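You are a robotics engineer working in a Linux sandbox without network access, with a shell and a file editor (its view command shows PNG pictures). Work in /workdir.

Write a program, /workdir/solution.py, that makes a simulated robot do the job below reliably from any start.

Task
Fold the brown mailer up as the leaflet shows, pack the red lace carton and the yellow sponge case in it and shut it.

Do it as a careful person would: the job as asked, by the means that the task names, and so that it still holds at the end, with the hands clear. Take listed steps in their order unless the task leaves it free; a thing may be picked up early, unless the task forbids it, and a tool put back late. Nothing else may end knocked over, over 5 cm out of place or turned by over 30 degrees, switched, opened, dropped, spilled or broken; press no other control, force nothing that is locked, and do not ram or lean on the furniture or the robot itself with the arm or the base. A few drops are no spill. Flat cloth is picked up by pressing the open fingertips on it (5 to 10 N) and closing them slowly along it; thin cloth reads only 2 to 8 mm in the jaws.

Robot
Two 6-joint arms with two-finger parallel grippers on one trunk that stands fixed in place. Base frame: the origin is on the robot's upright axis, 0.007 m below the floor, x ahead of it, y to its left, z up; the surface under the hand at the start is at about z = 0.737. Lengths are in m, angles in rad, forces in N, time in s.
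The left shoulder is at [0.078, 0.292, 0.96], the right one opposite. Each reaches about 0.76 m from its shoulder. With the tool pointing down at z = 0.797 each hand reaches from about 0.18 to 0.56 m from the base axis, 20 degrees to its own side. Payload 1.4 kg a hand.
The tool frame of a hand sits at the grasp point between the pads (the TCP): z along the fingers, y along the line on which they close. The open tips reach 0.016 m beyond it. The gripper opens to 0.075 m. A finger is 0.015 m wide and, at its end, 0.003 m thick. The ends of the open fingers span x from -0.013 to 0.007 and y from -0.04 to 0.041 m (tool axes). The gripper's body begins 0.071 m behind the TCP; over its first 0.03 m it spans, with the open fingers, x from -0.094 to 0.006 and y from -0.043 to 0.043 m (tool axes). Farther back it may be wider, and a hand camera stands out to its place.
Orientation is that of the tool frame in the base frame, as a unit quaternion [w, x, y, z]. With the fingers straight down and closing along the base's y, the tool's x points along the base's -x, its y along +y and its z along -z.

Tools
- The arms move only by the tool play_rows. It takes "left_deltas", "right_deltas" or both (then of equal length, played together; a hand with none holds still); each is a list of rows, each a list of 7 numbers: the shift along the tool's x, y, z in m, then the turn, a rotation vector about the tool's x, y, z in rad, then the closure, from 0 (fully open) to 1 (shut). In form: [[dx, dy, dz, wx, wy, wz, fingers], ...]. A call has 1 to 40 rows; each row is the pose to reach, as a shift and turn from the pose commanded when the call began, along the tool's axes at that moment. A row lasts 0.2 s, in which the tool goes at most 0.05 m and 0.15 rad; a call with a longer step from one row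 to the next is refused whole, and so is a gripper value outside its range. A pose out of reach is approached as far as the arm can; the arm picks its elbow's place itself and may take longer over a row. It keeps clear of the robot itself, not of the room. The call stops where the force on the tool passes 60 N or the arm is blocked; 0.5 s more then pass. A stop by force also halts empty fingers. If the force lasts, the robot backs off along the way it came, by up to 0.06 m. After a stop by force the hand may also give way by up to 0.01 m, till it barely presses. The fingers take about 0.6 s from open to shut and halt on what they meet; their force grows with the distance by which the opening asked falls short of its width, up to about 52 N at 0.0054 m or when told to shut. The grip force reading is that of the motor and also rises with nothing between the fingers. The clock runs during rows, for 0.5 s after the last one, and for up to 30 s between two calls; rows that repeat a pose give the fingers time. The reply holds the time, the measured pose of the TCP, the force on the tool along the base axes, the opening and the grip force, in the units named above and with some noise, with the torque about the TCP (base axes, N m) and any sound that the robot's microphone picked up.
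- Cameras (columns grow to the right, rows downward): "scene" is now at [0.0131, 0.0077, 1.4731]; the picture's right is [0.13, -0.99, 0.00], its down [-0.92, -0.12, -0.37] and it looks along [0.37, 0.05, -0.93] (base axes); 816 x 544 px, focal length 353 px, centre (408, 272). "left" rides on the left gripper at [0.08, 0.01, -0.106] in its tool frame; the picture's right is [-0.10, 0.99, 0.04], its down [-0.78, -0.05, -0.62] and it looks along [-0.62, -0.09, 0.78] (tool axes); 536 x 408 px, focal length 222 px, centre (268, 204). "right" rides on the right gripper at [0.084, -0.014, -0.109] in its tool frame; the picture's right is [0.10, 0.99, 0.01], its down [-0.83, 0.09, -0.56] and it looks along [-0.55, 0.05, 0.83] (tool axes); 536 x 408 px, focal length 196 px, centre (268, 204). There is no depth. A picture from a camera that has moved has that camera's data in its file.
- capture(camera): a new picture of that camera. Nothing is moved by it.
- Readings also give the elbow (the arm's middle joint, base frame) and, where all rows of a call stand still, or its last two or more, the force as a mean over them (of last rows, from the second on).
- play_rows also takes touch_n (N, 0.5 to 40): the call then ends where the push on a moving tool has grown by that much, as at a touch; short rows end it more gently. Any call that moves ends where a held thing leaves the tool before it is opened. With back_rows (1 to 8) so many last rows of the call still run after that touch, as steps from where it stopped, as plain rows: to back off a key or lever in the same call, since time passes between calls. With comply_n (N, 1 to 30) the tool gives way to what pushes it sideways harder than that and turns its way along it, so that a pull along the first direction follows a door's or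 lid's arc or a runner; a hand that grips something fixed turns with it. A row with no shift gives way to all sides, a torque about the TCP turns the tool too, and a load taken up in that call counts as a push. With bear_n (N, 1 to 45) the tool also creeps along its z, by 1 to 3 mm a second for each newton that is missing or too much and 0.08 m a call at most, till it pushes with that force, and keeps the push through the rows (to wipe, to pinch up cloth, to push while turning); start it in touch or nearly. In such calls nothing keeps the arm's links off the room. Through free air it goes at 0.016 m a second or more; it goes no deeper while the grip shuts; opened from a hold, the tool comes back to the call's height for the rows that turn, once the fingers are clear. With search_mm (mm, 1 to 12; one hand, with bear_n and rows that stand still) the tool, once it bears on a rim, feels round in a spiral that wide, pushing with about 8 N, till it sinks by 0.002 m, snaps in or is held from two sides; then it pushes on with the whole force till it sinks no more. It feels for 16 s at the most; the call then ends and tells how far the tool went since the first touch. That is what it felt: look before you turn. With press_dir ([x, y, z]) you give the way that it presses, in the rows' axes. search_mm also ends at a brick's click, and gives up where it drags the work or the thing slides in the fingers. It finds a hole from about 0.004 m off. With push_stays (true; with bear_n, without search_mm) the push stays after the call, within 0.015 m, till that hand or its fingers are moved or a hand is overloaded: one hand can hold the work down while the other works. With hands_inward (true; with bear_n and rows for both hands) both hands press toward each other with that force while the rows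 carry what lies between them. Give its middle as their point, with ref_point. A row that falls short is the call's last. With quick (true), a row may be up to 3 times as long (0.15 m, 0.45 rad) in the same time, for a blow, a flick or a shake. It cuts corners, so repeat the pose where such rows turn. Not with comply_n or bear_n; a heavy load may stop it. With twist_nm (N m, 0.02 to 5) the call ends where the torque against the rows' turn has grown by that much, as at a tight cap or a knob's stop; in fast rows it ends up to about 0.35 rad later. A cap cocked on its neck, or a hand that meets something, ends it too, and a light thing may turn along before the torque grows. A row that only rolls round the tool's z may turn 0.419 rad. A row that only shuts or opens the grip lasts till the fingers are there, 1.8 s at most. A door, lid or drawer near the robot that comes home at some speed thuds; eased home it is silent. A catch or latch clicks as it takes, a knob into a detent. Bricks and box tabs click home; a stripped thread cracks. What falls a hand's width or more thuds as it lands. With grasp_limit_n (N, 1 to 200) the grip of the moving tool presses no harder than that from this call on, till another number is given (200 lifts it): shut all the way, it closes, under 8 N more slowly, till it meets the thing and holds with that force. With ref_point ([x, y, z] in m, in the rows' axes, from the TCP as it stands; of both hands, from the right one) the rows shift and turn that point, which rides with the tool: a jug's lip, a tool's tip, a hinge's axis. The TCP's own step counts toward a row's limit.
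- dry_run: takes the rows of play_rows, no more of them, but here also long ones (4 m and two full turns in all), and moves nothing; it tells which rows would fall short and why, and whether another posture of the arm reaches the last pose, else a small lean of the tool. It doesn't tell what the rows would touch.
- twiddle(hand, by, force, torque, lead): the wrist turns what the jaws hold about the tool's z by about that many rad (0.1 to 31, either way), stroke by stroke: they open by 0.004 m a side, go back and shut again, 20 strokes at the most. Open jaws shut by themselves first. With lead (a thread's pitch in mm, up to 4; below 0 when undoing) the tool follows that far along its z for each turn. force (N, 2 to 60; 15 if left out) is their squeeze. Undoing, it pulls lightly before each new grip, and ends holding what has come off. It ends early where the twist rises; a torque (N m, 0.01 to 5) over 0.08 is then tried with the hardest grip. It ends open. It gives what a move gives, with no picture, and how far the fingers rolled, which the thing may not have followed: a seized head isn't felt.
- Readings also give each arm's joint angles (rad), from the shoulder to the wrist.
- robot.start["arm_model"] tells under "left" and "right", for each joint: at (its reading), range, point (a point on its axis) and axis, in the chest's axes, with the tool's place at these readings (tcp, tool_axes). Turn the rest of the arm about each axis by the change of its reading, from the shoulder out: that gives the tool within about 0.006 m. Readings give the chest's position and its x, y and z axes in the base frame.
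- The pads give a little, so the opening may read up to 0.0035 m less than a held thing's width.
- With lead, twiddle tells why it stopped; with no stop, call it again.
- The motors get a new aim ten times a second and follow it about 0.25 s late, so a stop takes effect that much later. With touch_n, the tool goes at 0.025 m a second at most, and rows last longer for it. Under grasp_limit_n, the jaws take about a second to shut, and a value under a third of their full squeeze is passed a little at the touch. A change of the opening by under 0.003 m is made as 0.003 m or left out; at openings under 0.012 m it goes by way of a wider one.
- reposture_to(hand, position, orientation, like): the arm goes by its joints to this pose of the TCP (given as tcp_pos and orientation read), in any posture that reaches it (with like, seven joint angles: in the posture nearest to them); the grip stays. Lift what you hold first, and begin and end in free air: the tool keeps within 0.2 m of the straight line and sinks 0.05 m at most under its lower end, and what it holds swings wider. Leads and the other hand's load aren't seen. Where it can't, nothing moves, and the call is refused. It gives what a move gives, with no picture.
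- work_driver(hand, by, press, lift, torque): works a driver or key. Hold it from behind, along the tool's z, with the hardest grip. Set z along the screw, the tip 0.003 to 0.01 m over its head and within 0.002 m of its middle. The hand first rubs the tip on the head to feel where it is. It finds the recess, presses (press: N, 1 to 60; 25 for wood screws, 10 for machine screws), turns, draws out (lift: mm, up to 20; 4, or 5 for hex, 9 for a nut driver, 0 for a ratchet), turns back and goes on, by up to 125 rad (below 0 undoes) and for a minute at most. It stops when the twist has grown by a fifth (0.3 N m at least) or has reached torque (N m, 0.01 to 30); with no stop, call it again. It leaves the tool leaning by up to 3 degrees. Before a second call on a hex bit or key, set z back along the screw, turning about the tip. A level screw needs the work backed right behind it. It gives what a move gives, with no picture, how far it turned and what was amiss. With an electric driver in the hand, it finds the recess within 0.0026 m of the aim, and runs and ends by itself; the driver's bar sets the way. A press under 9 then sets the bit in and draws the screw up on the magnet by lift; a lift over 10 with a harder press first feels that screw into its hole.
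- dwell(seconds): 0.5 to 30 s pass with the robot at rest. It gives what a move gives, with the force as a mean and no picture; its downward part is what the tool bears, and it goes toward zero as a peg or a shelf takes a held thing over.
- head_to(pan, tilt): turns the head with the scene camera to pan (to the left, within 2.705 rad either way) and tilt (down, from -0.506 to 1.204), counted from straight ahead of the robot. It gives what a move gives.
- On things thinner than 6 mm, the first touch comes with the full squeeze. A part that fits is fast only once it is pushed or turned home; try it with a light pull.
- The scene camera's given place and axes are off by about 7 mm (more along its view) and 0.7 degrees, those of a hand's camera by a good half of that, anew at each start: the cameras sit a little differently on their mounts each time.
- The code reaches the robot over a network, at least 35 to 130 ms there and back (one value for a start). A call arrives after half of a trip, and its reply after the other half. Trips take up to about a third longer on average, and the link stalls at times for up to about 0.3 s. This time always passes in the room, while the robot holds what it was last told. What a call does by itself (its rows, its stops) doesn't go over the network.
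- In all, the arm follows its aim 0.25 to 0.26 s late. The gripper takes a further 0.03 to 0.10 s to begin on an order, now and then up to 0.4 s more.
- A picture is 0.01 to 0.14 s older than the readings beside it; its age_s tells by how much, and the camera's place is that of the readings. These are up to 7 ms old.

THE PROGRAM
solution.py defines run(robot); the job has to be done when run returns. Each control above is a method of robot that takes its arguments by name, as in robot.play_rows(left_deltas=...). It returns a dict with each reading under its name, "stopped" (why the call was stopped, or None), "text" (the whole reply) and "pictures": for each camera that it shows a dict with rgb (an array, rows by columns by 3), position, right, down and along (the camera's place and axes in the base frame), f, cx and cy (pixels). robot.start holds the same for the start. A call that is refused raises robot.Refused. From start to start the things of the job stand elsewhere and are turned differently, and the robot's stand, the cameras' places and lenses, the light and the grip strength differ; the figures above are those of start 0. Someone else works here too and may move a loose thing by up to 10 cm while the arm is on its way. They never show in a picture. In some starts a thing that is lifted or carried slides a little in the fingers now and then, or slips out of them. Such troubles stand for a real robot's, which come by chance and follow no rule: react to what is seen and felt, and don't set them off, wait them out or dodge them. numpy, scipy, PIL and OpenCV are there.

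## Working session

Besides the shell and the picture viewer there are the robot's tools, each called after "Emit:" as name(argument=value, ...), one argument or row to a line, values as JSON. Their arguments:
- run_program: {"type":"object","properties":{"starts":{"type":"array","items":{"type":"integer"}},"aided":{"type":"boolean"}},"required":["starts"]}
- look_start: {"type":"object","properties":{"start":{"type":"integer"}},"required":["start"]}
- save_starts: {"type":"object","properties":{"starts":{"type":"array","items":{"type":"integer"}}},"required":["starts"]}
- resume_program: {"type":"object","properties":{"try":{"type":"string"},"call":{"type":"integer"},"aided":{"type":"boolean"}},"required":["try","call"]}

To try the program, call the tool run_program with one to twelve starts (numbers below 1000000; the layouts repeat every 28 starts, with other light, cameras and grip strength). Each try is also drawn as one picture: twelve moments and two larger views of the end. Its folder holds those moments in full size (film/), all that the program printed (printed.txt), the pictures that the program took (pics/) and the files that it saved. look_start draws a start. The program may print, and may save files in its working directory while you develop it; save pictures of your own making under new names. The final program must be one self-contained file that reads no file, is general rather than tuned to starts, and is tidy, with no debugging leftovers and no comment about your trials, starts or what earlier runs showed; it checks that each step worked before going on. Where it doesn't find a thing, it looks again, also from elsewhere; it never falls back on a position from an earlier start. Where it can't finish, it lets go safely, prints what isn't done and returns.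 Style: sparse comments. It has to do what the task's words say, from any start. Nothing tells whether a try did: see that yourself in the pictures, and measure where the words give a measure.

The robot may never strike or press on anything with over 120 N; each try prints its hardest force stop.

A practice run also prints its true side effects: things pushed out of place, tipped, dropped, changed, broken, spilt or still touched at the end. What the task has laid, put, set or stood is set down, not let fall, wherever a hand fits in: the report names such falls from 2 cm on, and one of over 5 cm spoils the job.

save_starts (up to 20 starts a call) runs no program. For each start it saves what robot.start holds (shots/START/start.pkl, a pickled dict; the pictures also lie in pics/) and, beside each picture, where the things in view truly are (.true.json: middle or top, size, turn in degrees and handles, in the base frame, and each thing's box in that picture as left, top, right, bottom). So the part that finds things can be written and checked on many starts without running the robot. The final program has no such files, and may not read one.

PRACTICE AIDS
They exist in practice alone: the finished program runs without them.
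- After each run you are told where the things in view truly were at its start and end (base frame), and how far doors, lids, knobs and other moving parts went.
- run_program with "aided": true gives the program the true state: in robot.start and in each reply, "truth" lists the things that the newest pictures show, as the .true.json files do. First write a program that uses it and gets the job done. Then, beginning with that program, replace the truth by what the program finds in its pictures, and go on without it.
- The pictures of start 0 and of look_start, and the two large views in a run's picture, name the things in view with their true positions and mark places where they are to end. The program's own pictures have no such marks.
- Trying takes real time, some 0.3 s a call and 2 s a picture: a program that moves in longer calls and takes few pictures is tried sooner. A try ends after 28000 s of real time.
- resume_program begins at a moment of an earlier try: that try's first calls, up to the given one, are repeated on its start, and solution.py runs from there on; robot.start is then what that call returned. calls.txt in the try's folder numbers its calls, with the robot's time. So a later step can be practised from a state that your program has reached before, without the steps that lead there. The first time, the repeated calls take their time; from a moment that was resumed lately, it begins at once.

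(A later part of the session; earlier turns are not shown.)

```bash
cd /workdir && wc -l src/* && cat src/i_run.py && cat dev/build.sh && cat dev/x.py && cat dev/res.sh
```

```text
  169 src/a_geom.py
   97 src/b_model.py
  316 src/c_world.py
  109 src/d_motion.py
  179 src/e_job.py
  268 src/f_fold.py
   77 src/g_pack.py
  157 src/h_close.py
   55 src/i_run.py
  106 src/z_dev.py
 1533 total

    def succeeds(self, action, *arguments):
        try:
            action(*arguments)
            return True
        except (Failed, self.robot.Refused) as trouble:
            self.trouble = trouble
            print("RETRY", action.__name__, trouble)  # DEV
            return False

    def let_go(self, hand):
        width, T = self.arms.width(hand), self.tip(hand)
        retreat = np.clip(130 - T[0, 3], 30, 150) if T[0, 2] < -0.5 else 30
        self.release(hand, min(width + 45, MAX_OPENING) if width > 0.9 else 0, retreat)

    def look_around(self):
        self.park(*HANDS)
        self.survey(reach=240)
        self.leave(*HANDS)

    def back_off(self):
        """Lets go and takes both hands clear."""
        for _ in range(3):
            self.succeeds(self.go_both, {h: [(T[:3, 3], T[:3, :3], self.arms.opening[h])]
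                                         for h in HANDS for T in [self.tip(h)]})
            hands = sorted(HANDS, key=self.arms.width, reverse=True)
            if all([self.succeeds(action, hand) for action in (self.let_go, self.leave) for hand in hands]):
                break
        if self.lost:
            self.succeeds(self.look_around)

    def attempt(self, step, *arguments):
        """Tries a step a few times; gives what went wrong, if it never worked."""
        for self.failures in range(4):
            if self.succeeds(step, *arguments):
                return None
            trouble = self.trouble
            self.back_off()
        return trouble

    def steps(self):
        return [("find the mailer", self.find_blank),
                ("calibrate the hands", self.calibrate),
                ("fold one back ear", lambda: self.fold_back_ear(self.lead)),
                ("square the blank up", self.square_up),
                ("fold the other back ear", lambda: self.fold_back_ear(OTHER[self.lead])),
                ("raise the back wall", self.start_walls),
                ("raise the front wall", self.fold_front),
                ("turn the front ears in", self.turn_front_ears),
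                ("lock one side wall", self.first_side),
                ("lock the other side wall", self.second_side),
                *[(f"pack the {item}", self.pack, item) for item in ITEMS],
                *[(f"fold the {h} wing", self.fold_wing, h) for h in HANDS],
                ("bend the tuck", self.bend_tuck),
                ("shut the lid", self.shut_lid)]
#!/bin/bash
# usage: build.sh exp.py
cd /workdir && cat src/a_geom.py src/b_model.py src/c_world.py src/d_motion.py src/e_job.py src/[f-y]_*.py src/z_dev.py dev/$1 > solution.py && python3 -m py_compile solution.py
def body(j,first=0,last=99):
    for k,(name,f,*a) in list(enumerate(j.steps()))[first:last+1]:
        print('==',k,name,'after call',DEV['call']); DEV['step']=k
        if j.attempt(f,*a): print('GAVE UP'); return
    j.park(*HANDS); j.view('scene'); print('DONE')
def run(robot): dev_run(robot, None, body)
#!/bin/bash
# res.sh "[(run,call),..]" "first,last" ["{run:{attr:val}}"]
cd /workdir; (cat dev/x_res.py; echo "RES=$1; STEPS=$2; SET=${3:-dict()}") > dev/x_tmp.py; dev/build.sh x_tmp.py
```

```bash
cd /workdir && cat src/h_close.py
```

```text
    def pinch(self, hand, p, R, opening=36, approach=60):
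        p = np.array(p, float)
        self.go(hand, [(p - approach * R[:, 2], R, opening), (p, R, opening)], 120)
        self.go(hand, [(p, R, 0)], settle=2)
        self.check_grip(hand, "card")

    def release(self, hand, opening=36, retreat=60):
        T = self.tip(hand)
        p, R = T[:3, 3], T[:3, :3]
        self.go(hand, [(p, R, self.arms.opening[hand]), (p, R, opening), (p, R, opening), (p - retreat * R[:, 2], R, opening)], 100)

    def crease_wing(self, hand, top):
        def finger(angle, radius=45, push=4, gap=1.5):
            R = rot([0, 0, -np.radians(min(angle, 90))]) @ aim(90, -40)
            R = lean(np.interp(angle, (30, 90, 145), (0, 15, 20))) @ R
            normal = np.array([sind(angle), cosd(angle), 0])
            point = (97, 68, 150) + radius * np.array([cosd(angle), -sind(angle), 0]) + gap * normal
            return touching(point, normal, R), R, 0, -push * normal

        self.go(hand, [finger(0, 110, 0, 22), finger(0, 45, 0, 22)])
        self.go(hand, [finger(a) for a in np.linspace(10, 90, 6)], 50)
        self.go(hand, [finger(a) for a in np.linspace(100, top, 5)], 50, 25)
        self.go(hand, [finger(a, push=0) for a in (120, 95, 70)] + [finger(60, 90, 0, 30)], 80)

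    def fold_wing(self, hand):
        wing = hand + " wing"
        self.survey()
        for top in (156, 166, 174):
            self.go(HANDS, [HIGH])
            self.pinch(OTHER[hand], (64, 69, 180), aim(90, -52), approach=75)
            self.crease_wing(hand, top)
            self.release(OTHER[hand], retreat=75)
            self.go(HANDS, [((200, -30, 170), aim(90, -45), 0)])
            if self.measure(wing, 88) > 83:
                return
        raise Failed(f"the {wing} springs back too far")

    def handier(self, p, R, *_):
        """The hand that reaches a waypoint with more to spare."""
        return max(HANDS, key=lambda h: joint_margin(joints_for(h, self.world.box @ sided(h, pose(p, R)) @ inv(TIP))))

    def see_tuck(self, *angles):
        self.world.expect("back", BACK, 0.3)
        guesses = [{"tuck": tuck, "lid": self.world.folds["lid"] + off} for tuck in angles for off in (0, -5, 5)]
        folds = self.survey(guesses[0], guesses[1:])
        return folds["lid"], folds["tuck"]

    def bend_tuck(self):
        def holding(lid, tuck):
            T = panel_pose("tuck", {"back": BACK, "lid": lid, "tuck": tuck})
            T = T @ pose((60, 288, 1.5), rot([-np.pi / 2, 0, 0]) @ aim(90, -42))
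            return T[:3, 3], T[:3, :3], 0

        hand, (lid, tuck) = self.handier(*holding(-29, 105)), self.see_tuck(0, 15, 30, 52)
        if tuck > 30:
            return
        self.go(hand, [((170, 0, 230), aim(90, -45), 36), ((130, 50, 230), aim(90, -45), 36)])
        self.pinch(OTHER[hand], *FRONT_RIM)
        self.pinch(hand, *holding(lid, tuck)[:2], approach=50)
        self.go(hand, [holding(-0.28 * a, a) for a in np.linspace(tuck + 15, 105, 7)], 60, 5)
        self.check_grip(hand, "tuck")
        self.go(hand, [holding(-10, 75), holding(10, 55)], 60)
        self.release(hand, retreat=50)
        self.release(OTHER[hand], retreat=90)
        self.go_both({hand: [((170, -20, 240), aim(90, -45), 36), SIDE_VIEW], OTHER[hand]: [SIDE_VIEW]})
        if self.see_tuck(52, 30, 15, 0)[1] < 20:
            raise Failed("the tuck took no set")

    def see_lid(self, hand, lid, tuck):
        """The angles of the lowered lid and its tuck, as a hand's camera sees them from the side."""
        self.go(hand, [SIDE_VIEW])
        self.world.loosen(10, 2)
        others = [{"lid": a, "tuck": t} for a in range(90, 9, -10) for t in (95, 78, 62, 45)]
        folds = self.survey({"lid": lid, "tuck": tuck}, others, hand)
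        return folds["lid"], folds["tuck"]

    def steady(self, hand):
        """Holds the box down by a side wall."""
        rim = (105, -15, 65), aim(0, -40, 10), 0
        self.go(hand, [shifted(rim, (50, 0, 55)), shifted(rim, (0, 0, 20))])
        self.go(hand, [rim, (*rim, (0, 0, -17))], 40)
        return [shifted(rim, (10, 0, 45)), SIDE_VIEW]

    def raise_lid(self, lid, tuck):
        """Lifts a lid that is half shut by the edge of its tuck."""
        def under(angle, gap=0):
            R = rot([np.radians(np.interp(angle, (0, 45), (25, 42))), 0, 0]) @ aim(90, -35)
            edge = apply(panel_pose("tuck", {"back": BACK, "lid": angle, "tuck": tuck}), (-25, 316, 0))
            return edge + 18 * R[:, 2] + (5 + gap) * R[:, 1], R, 0

        hand = self.handier(*under(lid))
        away = self.steady(OTHER[hand])
        self.go(hand, [shifted(under(lid, 14), (0, -12, 60)), shifted(under(lid, 14), (0, -12, 15)), under(lid, 12)])
        self.go(hand, [under(a) for a in np.linspace(lid, -25, 9)], 60, 15)
        self.go(hand, [under(20, 10), shifted(under(25, 10), (190, 0, 20))], 100)
        self.go_both({hand: [SIDE_VIEW], OTHER[hand]: away})

    def tuck_in(self, lid, tuck):
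        """Squeezes the tuck toward the lid, takes it down behind the front wall and lets it spring against that."""
        def closing(angle, push=0):
            R = rot([np.radians(np.interp(angle, (78, 87), (6, -6))), 0, 0]) @ aim(90, -32)
            point = apply(panel_pose("lid", {"back": BACK, "lid": angle}), (-60, 212, 0))
            return (point + MAX_OPENING / 2 * R[:, 1] - 4 * R[:, 0], R, MAX_OPENING,
                    (0, 0, -push), (0, -SIDE[hand] * MAX_OPENING / 2, 0))

        above = shifted(astride(lid, tuck, MAX_OPENING), (0, 0, 45))
        hand = self.handier(*above)
        away = self.steady(OTHER[hand])
        self.go(hand, [shifted(above, (230, -30, 0)), shifted(above, (90, 0, 0))])
        self.world.expect("tuck", tuck, 1)
        lid = self.survey({"lid": lid}, camera=hand)["lid"]
        start, low = astride(lid, tuck, 16), max(lid, 10)
        self.go(hand, [shifted(start, (0, 0, 35)), shifted(start, (0, 0, 8))], 80)
        forward = [(lid, tuck, 16), (max(lid, 14), tuck + 8, 14), (max(lid + 8, 24), max(tuck + 14, 72), 12)]
        back = [(max(lid + 3, 19), 88, 8), (low, 100, 5), (low, 110), (low, 117)]
        self.go(hand, [astride(*stage) for stage in forward], 20)
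        self.tuck = max(tuck, 62)
        self.go(hand, [(*astride(*stage), (0, 2.5, -2)) for stage in back], 15)
        if np.linalg.norm(self.tip(hand)[1:3, 3] - astride(*back[-1])[0][1:]) > 16:
            raise Failed("the finger slid off the tuck")
        self.go(hand, [(*astride(a, 118, radius=39), (0, 2, -3)) for a in np.linspace(low + 10, 77, 7)], 50)
        if self.arms.force(hand)[2] > 20:
            raise Failed("the lid is caught on a wall")
        self.go(hand, [closing(78, 4), closing(81, 6), closing(86, 9), closing(90, 9)], 25)
        self.robot.dwell(seconds=20)
        self.go_both({hand: [shifted(closing(90), (0, 0, 40)), SIDE_VIEW], OTHER[hand]: away}, 80)

    def find_lid(self):
        self.go(HANDS, [SIDE_VIEW])
        self.world.expect("back", BACK, 0.3)
        self.world.expect("tuck", self.tuck, 1)
        lid = self.measure("lid", min(self.world.folds["lid"], 60), top=60)
        if lid > 22:
            lid, tuck = self.see_lid(self.near, lid, self.tuck)
            self.tuck = np.clip(tuck, 42, 72)
        return lid, self.tuck

    def shut_lid(self):
        hand, R = self.near, aim(90, -35)
        lid, tuck = self.find_lid()
        if 28 < lid < 68:
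            self.raise_lid(lid, tuck)
            self.world.expect("lid", 10, 6)
            lid, tuck = self.find_lid()
        if lid < 68:
            self.tuck_in(lid, tuck)
            self.survey({"lid": 88, "tuck": 92})
            if self.see_lid(hand, 84, 95)[0] < 72:
                raise Failed("the tuck came out again")
        self.go(hand, [((15, -45, 115), R, 0)])
        self.go(hand, [((15, -45, 66), R, 0), ((15, -45, 64), R, 0, (0, 0, -10))], 40, 20)
        height = self.tip(hand)[2, 3]
        self.go(hand, [((15, -45, 115), R, 0), SIDE_VIEW], 100)
        self.survey({"lid": 90, "tuck": 90})
        if height > 69 or self.see_lid(hand, 85, 94)[0] < 76:
            raise Failed("the lid does not stay shut")
```

```bash
cd /workdir && cat src/a_geom.py src/b_model.py
```

```text
"""Folds the mailer, packs the carton and the case in it and shuts it.

Lengths are in mm; poses are 4x4 matrices. The box frame has its origin on the
table under the middle of the mailer's floor, X to the right, Y toward the lid.
"""
import re

import cv2
import numpy as np
from scipy.ndimage import map_coordinates
from scipy.optimize import least_squares
from scipy.spatial.transform import Rotation

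HANDS = ("left", "right")
SIDE = {"left": -1, "right": 1}
OTHER = {"left": "right", "right": "left"}
MAX_OPENING = 75.0
ITEMS = {"carton": (46, 110, 18), "case": (48, 96, 18)}


class Failed(Exception):
    pass


def sind(a):
    return np.sin(np.radians(a))


def cosd(a):
    return np.cos(np.radians(a))


def unit(v):
    return v / np.maximum(np.linalg.norm(v, axis=-1, keepdims=True), 1e-9)


def rot(v):
    return cv2.Rodrigues(np.array(v, float))[0]


def rotvec(R):
    return Rotation.from_matrix(R).as_rotvec()


def pose(p=(0, 0, 0), R=np.eye(3)):
    T = np.eye(4)
    T[:3, :3], T[:3, 3] = R, p
    return T


def inv(T):
    return pose(-T[:3, 3] @ T[:3, :3], T[:3, :3].T)


def apply(T, points):
    return np.asarray(points, float) @ T[:3, :3].T + T[:3, 3]


def planar(x, y, z, yaw):
    return pose((x, y, z), rot([0, 0, np.radians(yaw)]))


def nudged(T, twist):
    """T shifted and turned about its own origin, along the outer axes."""
    return pose(T[:3, 3] + twist[:3], rot(twist[3:]) @ T[:3, :3])


def between(A, B):
    return np.r_[B[:3, 3] - A[:3, 3], rotvec(B[:3, :3] @ A[:3, :3].T)]


# ---------------------------------------------------------------- the arms

WRIST_TO_TCP = np.array([44.0, 0, 166.2])
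TIP = pose((0, 0, 16.0))
PALM = (6, 0, -82)
FINGER = np.array([(7, 36, 17), (7, 42, 17), (-13, 36, 17), (-55, 36, -71), (10, 36, -71), (10, 64, -71)])
JOINT_STIFFNESS = 1000 * np.array([270, 400, 400, 25, 18, 14])
JOINT_RANGE = np.array([[-2.583, 3.019], [-1.536, 2.059], [0.45, 3.054],
                        [-1.536, 1.536], [0.035, 3.107], [-2.059, 2.059]])


def joints_for(hand, T):
    """Joint angles for a TCP pose, with the arm stretched where it is too far."""
    s, R = SIDE[hand], T[:3, :3]
    w = T[:3, 3] - R @ WRIST_TO_TCP - [60, -300 * s, 960]
    azimuth = np.arctan2(w[1], w[0])
    A = rot([0, 0, -azimuth]) @ R
    swing, pitch = -np.arcsin(A[1, 2]), np.arctan2(A[0, 2], A[2, 2]) % (2 * np.pi)
    B = rot([-swing, 0, 0]) @ rot([0, -pitch, 0]) @ A
    r = np.hypot(w[0], w[1]) - 20 - 74.1 * np.sin(pitch)
    z = w[2] - 74.1 * np.cos(pitch)
    upper, fore = 264.0, np.hypot(60, 245)
    c = (r * r + z * z - upper ** 2 - fore ** 2) / (2 * upper * fore)
    bend = np.arccos(np.clip(c, -1, 1))
    shoulder = np.arctan2(r, z) - np.arctan2(fore * np.sin(bend), upper + fore * np.cos(bend))
    elbow = bend + np.arctan2(60, 245)
    return np.array([s * azimuth, shoulder, elbow, pitch - shoulder - elbow,
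                     np.pi / 2 + s * swing, s * np.arctan2(B[1, 0], B[0, 0])])


def joint_margin(q):
    return min((q - JOINT_RANGE[:, 0]).min(), (JOINT_RANGE[:, 1] - q).min())


def chain(hand, q):
    """The TCP pose, and a point on and the direction of each joint's axis."""
    s = SIDE[hand]
    R = rot([0, 0, s * q[0]])
    points = [np.array([60, -300.0 * s, 960])]
    axes = [np.array([0, 0, 1.0 * s])] + [R[:, 1]] * 3
    points.append(points[0] + 20 * R[:, 0])
    for angle, link in zip(q[1:4], ([0, 0, 264], [-60, 0, 245], [0, 0, 74.1])):
        R = R @ rot([0, angle, 0])
        points.append(points[-1] + R @ link)
    axes.append(s * R[:, 0])
    R = R @ rot([s * (q[4] - np.pi / 2), 0, 0]) @ rot([0, 0, s * q[5]])
    axes.append(s * R[:, 2])
    return pose(points[-1] + R @ WRIST_TO_TCP, R), np.array(points + points[-1:]), np.array(axes)


def within_reach(hand, T):
    """The TCP pose itself or, near a joint's limit, one that leans a little about the fingertips."""
    q = joints_for(hand, T)
    if joint_margin(q) > 0.04:
        return T
    bounds = JOINT_RANGE.T + [[0.04], [-0.04]]
    fit = least_squares(lambda q: between(chain(hand, q)[0] @ TIP, T @ TIP) * [1, 1, 1, 20, 20, 20],
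                        np.clip(q, *bounds), bounds=bounds)
    print('  LEAN', hand, q, np.degrees(np.linalg.norm(fit.fun) / 20).round()) if np.linalg.norm(fit.fun) > 1 else 0  # DEV
    if np.linalg.norm(fit.fun) > 6:
        raise Failed(f"a pose is out of the {hand} arm's reach")
    return chain(hand, fit.x)[0]


def error_basis(hand, q):
    """Columns: what one standard deviation of each flaw of the arm does to the TCP."""
    T, points, axes = chain(hand, q)
    tcp, along = T[:3, 3], T[:3, 2]

    def turns(a, p):
        return np.hstack([np.cross(a, tcp - p), a])

    def shifts(a):
        return np.hstack([a, 0 * a])

    centres = np.array([points[0], points[1:3].mean(0), points[2:4].mean(0), points[4],
                        points[4] + 10 * along, points[4] + 80 * along])
    weights = np.outer([0, 1.3, 0.85, 0.46, 0.35, 0.75], [0, 0, -9.81e-3])
    load = np.array([np.cross(centres[j:] - points[j], weights[j:]).sum(0) @ axes[j]
                     for j in range(6)])
    J = turns(axes, points)
    travel = q - [0.5, 0.6, 1.6, 0.8, 1.57, 0]
    return np.vstack([J * np.c_[[0.01, 0.01, 0.012, 0.03, 0.025, 0.03]],
                      (J * np.c_[load * [0, 0.0005, 0.002, 0.01, 0.03, 0]])[1:5],
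                      J * np.c_[0.004 * travel],
                      0.01 * turns(np.eye(3)[:2], points[0]),
                      5 * shifts(np.eye(3)),
                      1.5 * shifts(unit(np.diff(points[1:5], axis=0)))]).T


ARM_FLAWS = 24


def give(hand, tip, force, contact=(0, 0, 0)):
    """The twist by which a command has to lie beyond the fingertips for the hand to push with a force."""
    _, points, axes = chain(hand, joints_for(hand, within_reach(hand, tip @ inv(TIP))))
    torques = np.cross(axes, apply(tip, contact) - points) @ force
    return torques / JOINT_STIFFNESS @ np.hstack([np.cross(axes, tip[:3, 3] - points), axes])


# ---------------------------------------------------------------- the mailer

HALF_THICKNESS = 1.5


def mirrored(half):
    return half + [(-x, y) for x, y in reversed(half)]


def make_panels():
    """name: (parent, point on the crease, crease axis, outline in the flat blank)."""
    panels = {
        "floor": (None, (0, 0), (1, 0), mirrored([(108.3, 66.5), (108.3, -66.5)])),
        "front": ("floor", (0, -66.5), (-1, 0),
                  mirrored([(105, -66.5), (105, -129.5), (10, -129.5), (5, -121)])),
        "back": ("floor", (0, 66.5), (1, 0), mirrored([(105, 129.5), (105, 66.5)])),
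        "lid": ("back", (0, 129.5), (1, 0), mirrored([(97, 259.2), (97, 129.5)])),
        "tuck": ("lid", (0, 259.2), (1, 0), mirrored([(75, 316), (87, 311), (92.5, 298), (93.2, 259.2)])),
    }
    ear = [(105, 127.2), (143, 124.3), (168, 111.3), (168, 74), (164, 70), (105, 70)]
    wing = [(97, 251.8), (151.9, 232.6), (151.8, 186.5), (143, 170), (134, 156), (125, 145.5),
            (116, 137.5), (107, 132.5), (97, 131.5)]
    for hand, s in SIDE.items():
        for name, parent, x, outline in (
                ("front ear", "front", 105, [(x, -y) for x, y in reversed(ear)]),
                ("back ear", "back", 105, ear),
                ("wing", "lid", 97, wing),
                ("outer", "floor", 108.3, [(108.3, 68), (171.3, 68), (171.3, -68), (108.3, -68)]),
                ("top", hand + " outer", 171.3, [(171.3, 63.5), (178.1, 63.5), (178.1, -63.5), (171.3, -63.5)]),
                ("inner", hand + " top", 178.1, [(178.1, 63.5), (240, 60.5), (240, 48), (243, 46), (243, 24),
                                                 (240, 22), (240, -22), (243, -24), (243, -46), (240, -48),
                                                 (240, -60.5), (178.1, -63.5)])):
            panels[f"{hand} {name}"] = (parent, (s * x, 0), (0, -s), [(s * x, y) for x, y in outline][::s])
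    return {name: (parent, np.array([*point, HALF_THICKNESS]), np.array([*axis, 0.0]),
                   np.array([(x, y, HALF_THICKNESS) for x, y in outline]))
            for name, (parent, point, axis, outline) in panels.items()}


PANELS = make_panels()
NAMES = list(PANELS)
CREASES = NAMES[1:]


def panel_poses(folds):
    poses = {None: np.eye(4)}
    for name, (parent, point, axis, _) in PANELS.items():
        R = rot(axis * np.radians(folds.get(name, 0)))
        poses[name] = poses[parent] @ pose(point - R @ point, R)
    return np.array([poses[name] for name in NAMES])


def panel_pose(name, folds):
    return panel_poses(folds)[NAMES.index(name)]


def make_edge_samples(spacing=5):
    panel, points, tangents = [], [], []
    for i, name in enumerate(NAMES):
        outline = PANELS[name][3]
        for a, b in zip(outline, np.roll(outline, -1, 0)):
            length = np.linalg.norm(b - a)
            if length > 8:
                for u in np.linspace(3, length - 3, int(length / spacing)):
                    panel.append(i)
                    points.append(a + u * unit(b - a))
                    tangents.append(unit(b - a))
    return np.array(panel), np.array(points), np.array(tangents)


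def hangs_on(name, crease):
    return name is not None and (name == crease or hangs_on(PANELS[name][0], crease))


EDGE_PANEL, EDGE_POINT, EDGE_TANGENT = make_edge_samples()
CARRIES = np.array([[hangs_on(name, crease) for crease in CREASES] for name in NAMES])


def in_polygon(outline, xy):
    a, b = outline[None, :, :2], np.roll(outline, -1, 0)[None, :, :2]
    x, y = xy[:, None, 0], xy[:, None, 1]
    spans = (a[..., 1] > y) != (b[..., 1] > y)
    at = a[..., 0] + (y - a[..., 1]) * (b[..., 0] - a[..., 0]) / (b[..., 1] - a[..., 1] + 1e-12)
    return (spans & (x < at)).sum(1) % 2 == 1


def first_hit(poses, eye, points):
    """Distance along each ray from the eye through a point to the nearest panel, and that panel."""
    depth, which = np.full(len(points), np.inf), np.full(len(points), -1)
    rays = unit(points - eye)
    for i, (name, T) in enumerate(zip(NAMES, poses)):
        origin, d = apply(inv(T), eye), rays @ T[:3, :3]
        t = (HALF_THICKNESS - origin[2]) / (d[:, 2] + 1e-12)
        hit = (t > 0) & (t < depth) & in_polygon(PANELS[name][3], origin + t[:, None] * d)
        depth[hit], which[hit] = t[hit], i
    return depth, which
```

```bash
cd /workdir && cat src/c_world.py src/d_motion.py
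```

```text
# ---------------------------------------------------------------- seeing

def camera_reading(picture):
    R = np.stack([picture[k] for k in ("right", "down", "along")], 1)
    return pose(1000 * np.array(picture["position"]), Rotation.from_matrix(R).as_matrix())


def sample(image, uv):
    return map_coordinates(image, [uv[..., 1], uv[..., 0]], order=1, mode="nearest")


def filled(shape, polygons):
    mask = np.zeros(shape, np.float32)
    for corners in polygons:
        cv2.fillPoly(mask, [np.round(16 * np.clip(corners, -9999, 9999)).astype(np.int32)], 1, shift=4)
    return mask


class View:
    def __init__(self, camera, picture):
        self.camera, self.reading = camera, camera_reading(picture)
        self.f, self.centre = picture["f"], np.array([picture["cx"], picture["cy"]]) - 0.5
        self.rgb = np.asarray(picture["rgb"])
        self.size = np.array(self.rgb.shape[1::-1])
        self.red = cv2.GaussianBlur(self.rgb[..., 0].astype(np.float32), (0, 0), 0.6)
        logs = np.log(cv2.GaussianBlur(self.rgb.astype(np.float32), (0, 0), 0.8) + 3)
        self.warmth, self.blueness = logs[..., 0] - logs[..., 1], logs[..., 2] - logs[..., 1]

    def project(self, C, points):
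        d = (points - C[:3, 3]) @ C[:3, :3]
        return self.centre + self.f * d[..., :2] / np.maximum(d[..., 2:], 1e-3)

    def shows(self, uv, margin=5):
        return ((uv > margin) & (uv < self.size - 1 - margin)).all(-1)


class Plan:
    """A square grid on the XY plane of a frame, as a camera at C sees it."""

    def __init__(self, view, C, frame, half, cell):
        self.frame, self.half, self.cell = frame, half, cell
        self.eye = apply(inv(frame), C[:3, 3])
        X, Y = np.meshgrid(*[np.arange(-half, half + 1, cell)] * 2)
        self.points = apply(frame, np.stack([X, Y, 0 * X], -1))
        self.uv = np.clip(view.project(C, self.points), -9, 9999).astype(np.float32)

    def lay(self, image):
        return cv2.remap(image.astype(np.float32), self.uv, None, cv2.INTER_LINEAR)

    def cells(self, points):
        rays = apply(inv(self.frame), points) - self.eye
        return (self.eye[:2] - rays[:, :2] * self.eye[2] / rays[:, 2:] + self.half) / self.cell

    def cover(self, polygons):
        return filled(self.uv.shape[:2], map(self.cells, polygons))


class World:
    """One Gaussian belief about the flaws of arms and cameras, the mailer's place and its folds."""

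    LENS = {"scene": np.arange(0, 6), "left": np.arange(6, 12), "right": np.arange(12, 18)}
    ARM = {"left": 18 + np.arange(ARM_FLAWS), "right": 18 + ARM_FLAWS + np.arange(ARM_FLAWS)}
    PLACE = 18 + 2 * ARM_FLAWS + np.arange(4)
    FOLD = PLACE[-1] + 1 + np.arange(len(CREASES))
    PLAY = FOLD[-1] + 1 + np.arange(6)

    def __init__(self, start):
        self.mount = {h: inv(tcp_reading(start, h)) @ camera_reading(start["pictures"][h]) for h in HANDS}
        self.x = np.zeros(self.PLAY[-1] + 1)
        self.P = np.eye(len(self.x))
        self.reset(self.LENS["scene"], 0, [5, 5, 8, 0.008, 0.008, 0.008])
        for h in HANDS:
            self.reset(self.LENS[h], 0, [3, 3, 6, 0.005, 0.005, 0.005])
        self.reset(self.PLACE, [380, 0, 732, -90], [100, 100, 8, 30])
        self.reset(self.FOLD, 0, 0.05)
        self.hues, self.top, self.item_width = {}, None, 0

    def reset(self, index, value, spread):
        self.x[index] = value
        self.P[index, :] = self.P[:, index] = 0
        self.P[index, index] = np.square(spread)

    def expect(self, crease, angle, spread):
        self.reset(self.FOLD[CREASES.index(crease)], angle, spread)

    def loosen(self, shift, turn):
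        self.P[self.PLACE, self.PLACE] += np.square([shift, shift, 0, turn])
        self.P[self.FOLD, self.FOLD] += 1

    @property
    def box(self):
        return planar(*self.x[self.PLACE])

    @property
    def folds(self):
        return dict(zip(CREASES, self.x[self.FOLD]))

    def true_tcp(self, hand, T):
        return nudged(T, error_basis(hand, joints_for(hand, T)) @ self.x[self.ARM[hand]])

    def command_for(self, hand, wanted):
        T = wanted
        for _ in range(3):
            T = nudged(T, between(self.true_tcp(hand, T), wanted))
        return within_reach(hand, T)

    def camera(self, view):
        """The camera's true pose, and its derivative (a twist about the lens) by the belief."""
        name, J = view.camera, np.zeros((6, len(self.x)))
        C = view.reading
        if name in HANDS:
            T = C @ inv(self.mount[name])
            J[:, self.ARM[name]] = error_basis(name, joints_for(name, T))
            J[:, self.PLAY] = np.eye(6)
            C = nudged(T, J @ self.x) @ self.mount[name]
            J[:3] += np.cross(J[3:].T, C[:3, 3] - T[:3, 3]).T
        e = self.x[self.LENS[name]]
        J[:, self.LENS[name]] = np.kron(np.eye(2), C[:3, :3])
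        return C @ pose(e[:3], rot(e[3:])), J

    def outline(self, view, C):
        """Visible points of the mailer's silhouette: panel, place, pixel and outward normal."""
        poses = self.box @ panel_poses(self.folds)
        R, eye = poses[EDGE_PANEL, :3, :3], C[:3, 3]
        points = np.einsum("nij,nj->ni", R, EDGE_POINT) + poses[EDGE_PANEL, :3, 3]
        tangents = np.einsum("nij,nj->ni", R, EDGE_TANGENT)
        across = unit(np.cross(points - eye, tangents))
        across *= np.sign((across * np.cross(R[:, :, 2], tangents)).sum(1))[:, None]
        points += HALF_THICKNESS * np.sign((across * R[:, :, 2]).sum(1))[:, None] * R[:, :, 2]
        uv = view.project(C, points)
        t = unit(view.project(C, points + tangents) - uv)
        normals = np.c_[-t[:, 1], t[:, 0]]
        gain = ((view.project(C, points + across) - uv) * normals).sum(1)
        normals *= np.sign(gain)[:, None]
        keep = view.shows(uv)
        for pixels in (1, 4):
            beside = points + across * pixels / np.maximum(abs(gain), 0.05)[:, None]
            keep[keep] = first_hit(poses, eye, beside[keep])[1] < 0
        return EDGE_PANEL[keep], points[keep], uv[keep], normals[keep]

    def slopes(self, view, C, J_camera, panel, points, normals):
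        """How far each edge point moves across its edge in the picture, by the belief."""
        uv = view.project(C, points)
        g = np.stack([((view.project(C, points + 0.1 * e) - uv) * normals).sum(1) * 10 for e in np.eye(3)], 1)
        J = -np.hstack([g, np.cross(points - C[:3, 3], g)]) @ J_camera
        J[:, self.PLACE] = np.c_[g, np.radians(np.cross(points - self.box[:3, 3], g)[:, 2])]
        for k, T in enumerate((self.box @ panel_poses(self.folds))[1:]):
            _, point, axis, _ = PANELS[CREASES[k]]
            moment = np.cross(points - apply(T, point), g) @ T[:3, :3] @ axis
            J[:, self.FOLD[k]] = np.radians(moment) * CARRIES[panel, k]
        return J

    def find_edges(self, view, uv, normals, reach):
        """Offset of the best step from card to table along each normal, and where there is one."""
        card, table, _ = self.hues[view.camera]
        steps = np.arange(-np.ceil(reach.max()) - 3, np.ceil(reach.max()) + 3.01, 0.5)
        line = uv[:, None] + normals[:, None] * steps[:, None]
        share = (sample(view.warmth, line) - table) / (card - table)
        red = sample(view.red, line)
        offsets = steps[6:-6]
        drop = red[:, 5:-7] - red[:, 7:-5]
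        score = drop * (share[:, :-12] > 0.72) * (share[:, 12:] < 0.33) * (red[:, 2:-10] > 1.15 * red[:, 10:-2])
        score = score * np.maximum(1 - 0.5 * (offsets / reach[:, None]) ** 2, 0) * (abs(offsets) <= reach[:, None])
        best = score.argmax(1)
        near = np.maximum(drop, 0) ** 2 * (abs(offsets - offsets[best][:, None]) <= 1.5)
        return near @ offsets / (near.sum(1) + 1e-9), score.max(1) > 2

    def observe(self, view, rounds=9):
        """Fits the belief to a picture; gives the number of edge points that then agree."""
        self.reset(self.PLAY, 0, [0.6, 0.6, 0.5, 0.002, 0.002, 0.002])
        x0, information = self.x.copy(), np.linalg.inv(self.P)
        for k in range(rounds):
            C, J_camera = self.camera(view)
            panel, points, uv, normals = self.outline(view, C)
            if len(uv) < 15:
                self.x = x0
                return 0
            J = self.slopes(view, C, J_camera, panel, points, normals)
            spread = np.sqrt(np.einsum("ni,ni->n", J @ self.P, J))
            reach = np.clip(3 * spread, 0, 40) * 0.65 ** max(k - 1, 0) + 2.5
            offset, found = self.find_edges(view, uv, normals, reach)
            scale = np.maximum(reach / 3.5, 0.8)
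            weight = found / (1 + (offset / scale) ** 2) / 1.2 ** 2
            H = information + J.T @ (J * weight[:, None])
            self.x = self.x + np.linalg.solve(H, J.T @ (weight * offset) - information @ (self.x - x0))
        self.P = np.linalg.inv(H)
        agree = found & (abs(offset) < 1.5)
        dev_seen(self, view, uv, agree)  # DEV
        return int(agree.sum())

    def surfaces(self, view):
        """Which pixels show card and which the table's top."""
        if view.camera not in self.hues:
            level = view.warmth - np.percentile(view.warmth[view.red > 25], 6)
            return (level > 0.23) & (level < 0.75), level < 0.12
        card, table, blueness = self.hues[view.camera]
        share = (view.warmth - table) / (card - table)
        card = (share > 0.72) & (share < 1.7) & (abs(view.blueness - blueness + 0.07) < 0.24)
        return card & self.over_table(view), (share < 0.3) & self.past_fingers(view)

    def past_fingers(self, view):
        """Which pixels are not taken up by the camera's own open fingers."""
        if view.camera not in HANDS:
            return True
        corners = (view.project(self.mount[view.camera], FINGER * (1, s, 1)) for s in (-1, 1))
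        return filled(view.red.shape, [cv2.convexHull(np.float32(uv))[:, 0] for uv in corners]) == 0

    def over_table(self, view):
        """Which pixels look toward the table's top."""
        if self.top is None:
            return True
        C, (plan, top) = self.camera(view)[0], self.top
        u, v = np.meshgrid(*map(np.arange, view.size))
        rays = np.c_[(np.c_[u.ravel(), v.ravel()] - view.centre) / view.f, np.ones(u.size)]
        points = apply(C, 1000 * rays)
        return ((sample(top, plan.cells(points)) > 0) & (points[:, 2] < C[2, 3])).reshape(u.shape)

    def see_table(self, view):
        """Plans of the table's top: what shows of it, what the mailer covers, and all of it."""
        plan = self.plan(view, 560)
        cover = cv2.dilate(np.uint8(plan.cover(self.polygons())), np.ones((7, 7)))
        bare = cv2.morphologyEx(np.uint8(plan.lay(self.surfaces(view)[1]) > 0.3), cv2.MORPH_OPEN, np.ones((5, 5)))
        parts = cv2.connectedComponents(bare | np.uint8(cover & (plan.points[..., 0] > self.box[0, 3])))[1]
        hull = cv2.convexHull(cv2.findNonZero(bare * (parts == parts[len(parts) // 2, len(parts) // 2 + 5])))
        self.top = plan, cv2.fillPoly(0 * bare, [hull], 1)
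        return bare, cover, *self.top

    def plan(self, view, half, cell=4, height=0):
        x, y, z, _ = self.x[self.PLACE]
        return Plan(view, self.camera(view)[0], pose((x, y, z + height)), half, cell)

    def polygons(self, change=0, folds=()):
        poses = planar(*self.x[self.PLACE] + change) @ panel_poses(dict(self.folds, **dict(folds)))
        return [apply(T, PANELS[name][3]) for name, T in zip(NAMES, poses)]

    def search(self, view, reach, turn, folds=()):
        """The change of place with which the mailer best covers the card in view, and how well."""
        wide, near = self.plan(view, 440 + reach), self.plan(view, 440)
        card, table = (wide.lay(mask) for mask in self.surfaces(view))
        best = (-np.inf, None)
        for angle in range(-turn, turn + 1, 3):
            cover = near.cover(self.polygons([0, 0, 0, angle], folds))
            rim = cv2.dilate(cover, np.ones((15, 15))) - cover
            scores = cv2.matchTemplate(card - table, cover, cv2.TM_CCORR) - cv2.matchTemplate(card, rim, cv2.TM_CCORR)
            _, score, _, corner = cv2.minMaxLoc(scores / cover.sum())
            if score > best[0]:
                best = score, np.array([*(wide.cell * np.array(corner) - reach), 0, angle])
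        return best

    def likeliest(self, view, guesses):
        """Which set of folds best covers the card in view; earlier ones win where it is close."""
        C, (card, table) = self.camera(view)[0], self.surfaces(view)
        scores = []
        for folds in guesses:
            cover = filled(card.shape, [view.project(C, corners) for corners in self.polygons(0, folds)]) > 0
            scores.append(int(card[cover].sum()) - int(table[cover].sum()) - 3 * len(scores) - 15 * bool(scores))
        return guesses[np.argmax(scores)]

    def learn_hues(self, view, change):
        plan = self.plan(view, 600)
        cover = plan.cover(self.polygons(change))
        card, table = (plan.lay(mask) > 0.9 for mask in self.surfaces(view))
        card, table = card & (cover > 0), table & (cv2.dilate(cover, np.ones((15, 15))) > cover)
        warmth, blueness = plan.lay(view.warmth), plan.lay(view.blueness)
        self.hues[view.camera] = np.median(warmth[card]), np.median(warmth[table]), np.median(blueness[card])

    def free_place(self, view, wanted):
        """The place nearest to the wanted one to which the mailer can slide on free table."""
        place, poses = self.x[self.PLACE], panel_poses(self.folds)
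        bare, cover, plan, top = self.see_table(view)
        free = np.uint8((bare >= top) | (cover > 0)
                        | (cv2.erode(top, np.ones((9, 9))) == 0) & (plan.points[..., 0] < place[0]))
        room, support = (plan.cell * cv2.distanceTransform(m, cv2.DIST_L2, 3).clip(0, 99) for m in (free, top))
        room = np.where(plan.points[..., 0] > place[0] + 200, np.minimum(room, support), room)
        edge = (np.einsum("nij,nj->ni", poses[EDGE_PANEL, :3, :3], EDGE_POINT) + poses[EDGE_PANEL, :3, 3])[::3]
        edge[:, 2] = 0
        feet = np.array([(-90, -66, 0), (90, -66, 0)])

        def cost(goal):
            swept = np.vstack([apply(planar(*place + share * (goal - place)), edge) for share in (0.25, 0.5, 0.75, 1)])
            clearance = sample(room, plan.cells(swept)).min()
            ledge = sample(support, plan.cells(apply(planar(*goal), feet))).min()
            return (np.sum(((goal - wanted) / [20, 45, np.inf, 6]) ** 2)
                    + (max(25 - clearance, 0) / 3) ** 2 + (max(32 - ledge, 0) / 4) ** 2)

        self.dev = plan, room, support  # DEV
        return min((np.array([x, y, place[2], wanted[3] + turn]) for x in wanted[0] + np.arange(-64, 41, 8)
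                    for y in wanted[1] + np.arange(-105, 106, 15) for turn in (-10, -5, 0, 5, 10)), key=cost)

    def find_item(self, view, item, frame, reach):
        """The item's frame, if it lies flat on the given frame's plane within reach of its origin."""
        card, table, blueness = self.hues[view.camera]
        share = (view.warmth - table) / (card - table)
        mask = colour = view.blueness < blueness - 0.45 if item == "case" else (share > 1.8) & (view.red > 30)
        if item == "carton":
            bright = (view.red > 1.45 * np.median(np.append(view.red[share < 0.2], 60))) & (share > 0.3)
            mask = colour | (bright | (view.red > 240)) & (view.blueness > blueness + 0.1)
        plan = Plan(view, self.camera(view)[0], frame @ pose((0, 0, 12)), reach + 70, 2)
        blobs, colour = np.uint8((plan.lay(mask) > 0.5) & (plan.points[..., 0] > 150)), plan.lay(colour)
        blobs = cv2.morphologyEx(blobs, cv2.MORPH_CLOSE, np.ones((5, 5)))
        blobs = cv2.morphologyEx(blobs, cv2.MORPH_OPEN, np.ones((5, 5)))
        self.dev = []  # DEV
        best = (1, None)
        for blob in cv2.findContours(blobs, cv2.RETR_EXTERNAL, cv2.CHAIN_APPROX_SIMPLE)[0]:
            centre, size, turn = cv2.minAreaRect(blob)
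            coloured = colour[filled(colour.shape, [blob[:, 0]]) > 0].mean()
            misfit = np.linalg.norm((np.sort(size) * plan.cell - ITEMS[item][:2] - 3) / [35, 28])
            misfit += (coloured < 0.03) + 0.5 * (item == "carton" and coloured > 0.55)
            if misfit < 1: self.dev.append((round(misfit, 2), round(float(coloured), 2), apply(frame, (*(plan.cell * np.array(centre) - plan.half), 0))[:2]))  # DEV
            if misfit < best[0] and cv2.contourArea(blob) > 0.65 * np.prod(size):
                self.item_width = min(size) * plan.cell
                best = misfit, frame @ planar(*(plan.cell * np.array(centre) - plan.half), 0,
                                              turn + 90 * (size[0] > size[1]))
        return best[1]


# ---------------------------------------------------------------- moving

UPRIGHT = np.array([[0, -1, 0], [-1, 0, 0], [0, 0, -1.0]])
AHEAD = planar(0, 0, 0, -90)


def aim(spin=0, to_x=0, to_y=0):
    """Fingers down and camera at the front, spun about Z, then pointed toward X and Y (degrees)."""
    return rot(np.radians([to_y, -to_x, 0])) @ rot([0, 0, np.radians(spin)]) @ UPRIGHT


def sided(hand, T):
    return T if hand == "right" else np.diag([-1, 1, 1, 1]) @ T @ np.diag([1, -1, 1, 1])


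def lean(degrees):
    """Leans a hand outward, about Y."""
    return rot([0, np.radians(degrees), 0])


def polar(radius, angle, behind=0):
    """A point in the XZ plane, that far behind a panel that stands at the angle."""
    return np.array([radius * cosd(angle) + behind * sind(angle), 0, radius * sind(angle) - behind * cosd(angle)])


def touching(point, normal, R):
    """Where the shut fingertips have to be to touch a face at a point."""
    x, y, _ = R.T
    return point + 3.5 * x + (7.5 * abs(x @ normal) + 3 * abs(y @ normal)) * normal


def shifted(waypoint, by):
    return np.add(waypoint[0], by), *waypoint[1:]


def tcp_reading(reply, hand):
    w, x, y, z = reply[hand + "_orientation"]
    return pose(1000 * np.array(reply[hand + "_tcp_pos"]), Rotation.from_quat([x, y, z, w]).as_matrix())


class Arms:
    """Moves the true fingertips along waypoints: (position, orientation, opening)."""

    def __init__(self, robot, world):
        self.robot, self.world, self.reply = robot, world, robot.start
        self.command = {h: tcp_reading(robot.start, h) for h in HANDS}
        self.opening = {h: min(1000 * robot.start[h + "_width"], MAX_OPENING) for h in HANDS}
        self.heard, self.slipped = "", False

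    def target(self, hand):
        return self.world.true_tcp(hand, self.command[hand]) @ TIP

    def tip(self, hand):
        return self.world.true_tcp(hand, tcp_reading(self.reply, hand)) @ TIP

    def width(self, hand):
        return 1000 * self.reply[hand + "_width"]

    def force(self, hand):
        return np.array(self.reply.get(hand + "_mean force", self.reply[hand + "_contact_force"]))

    def move(self, frame, paths, speed=150, settle=0, **options):
        """Both hands pass their n-th waypoints together; speed is in mm/s."""
        tracks = {h: [(self.target(h), self.opening[h])] for h in paths}
        for i in range(max(map(len, paths.values()))):
            legs, count = {}, 1
            for h, path in paths.items():
                p, R, opening = path[min(i, len(path) - 1)]
                T, was = tracks[h][-1]
                twist = between(T, frame @ pose(p, R))
                legs[h] = T, twist, was, opening
                count = max(count, np.linalg.norm(twist[:3]) / (0.2 * speed),
                            np.linalg.norm(twist[3:]) / 0.13, abs(opening - was) / 25)
            count = int(np.ceil(count - 0.02))
            for h, (T, twist, was, opening) in legs.items():
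                tracks[h] += [(nudged(T, twist * k / count), was + (opening - was) * k / count)
                              for k in range(1, count + 1)]
        rows = {h: [(self.world.command_for(h, T @ inv(TIP)), opening)
                    for T, opening in track[1:] + track[-1:] * settle] for h, track in tracks.items()}
        while any(rows.values()):
            rows = self.play(rows, options)

    def play(self, rows, options):
        """Plays as many rows as fit in a call and gives back those that are left."""
        deltas = {}
        for h, track in rows.items():
            steps = [(inv(self.command[h]) @ T, opening) for T, opening in track[:40]]
            deltas[h + "_deltas"] = [np.r_[D[:3, 3] / 1000, rotvec(D[:3, :3]),
                                           np.clip(1 - opening / MAX_OPENING, 0, 1)].tolist()
                                     for D, opening in steps]
        self.reply = self.robot.play_rows(**deltas, **options)
        for h, track in rows.items():
            self.command[h], self.opening[h] = track[:40][-1]
        dev_played(self, rows)  # DEV
        self.heard += "".join(re.findall(r"heard:.*", self.reply["text"]))
        stop = self.reply["stopped"]
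        if not stop and "out of reach" not in self.reply["text"]:
            return {h: track[40:] for h, track in rows.items()}
        count = max(map(len, rows.values()))
        rows = {h: rows.get(h) or [(self.command[h], self.opening[h])] * count for h in HANDS}
        self.command = {h: tcp_reading(self.reply, h) for h in HANDS}
        if "left the tool" not in str(stop):
            raise Failed("a move fell short: " + str(stop or "out of reach"))
        self.slipped = True
        done = min(int(re.search(r"row (\d+)", stop)[1]), count) - 1
        return {h: [(nudged(self.command[h], between(self.command[h], track[done][0]) / 2), track[done][1])]
                + track[done:] for h, track in rows.items()}
```

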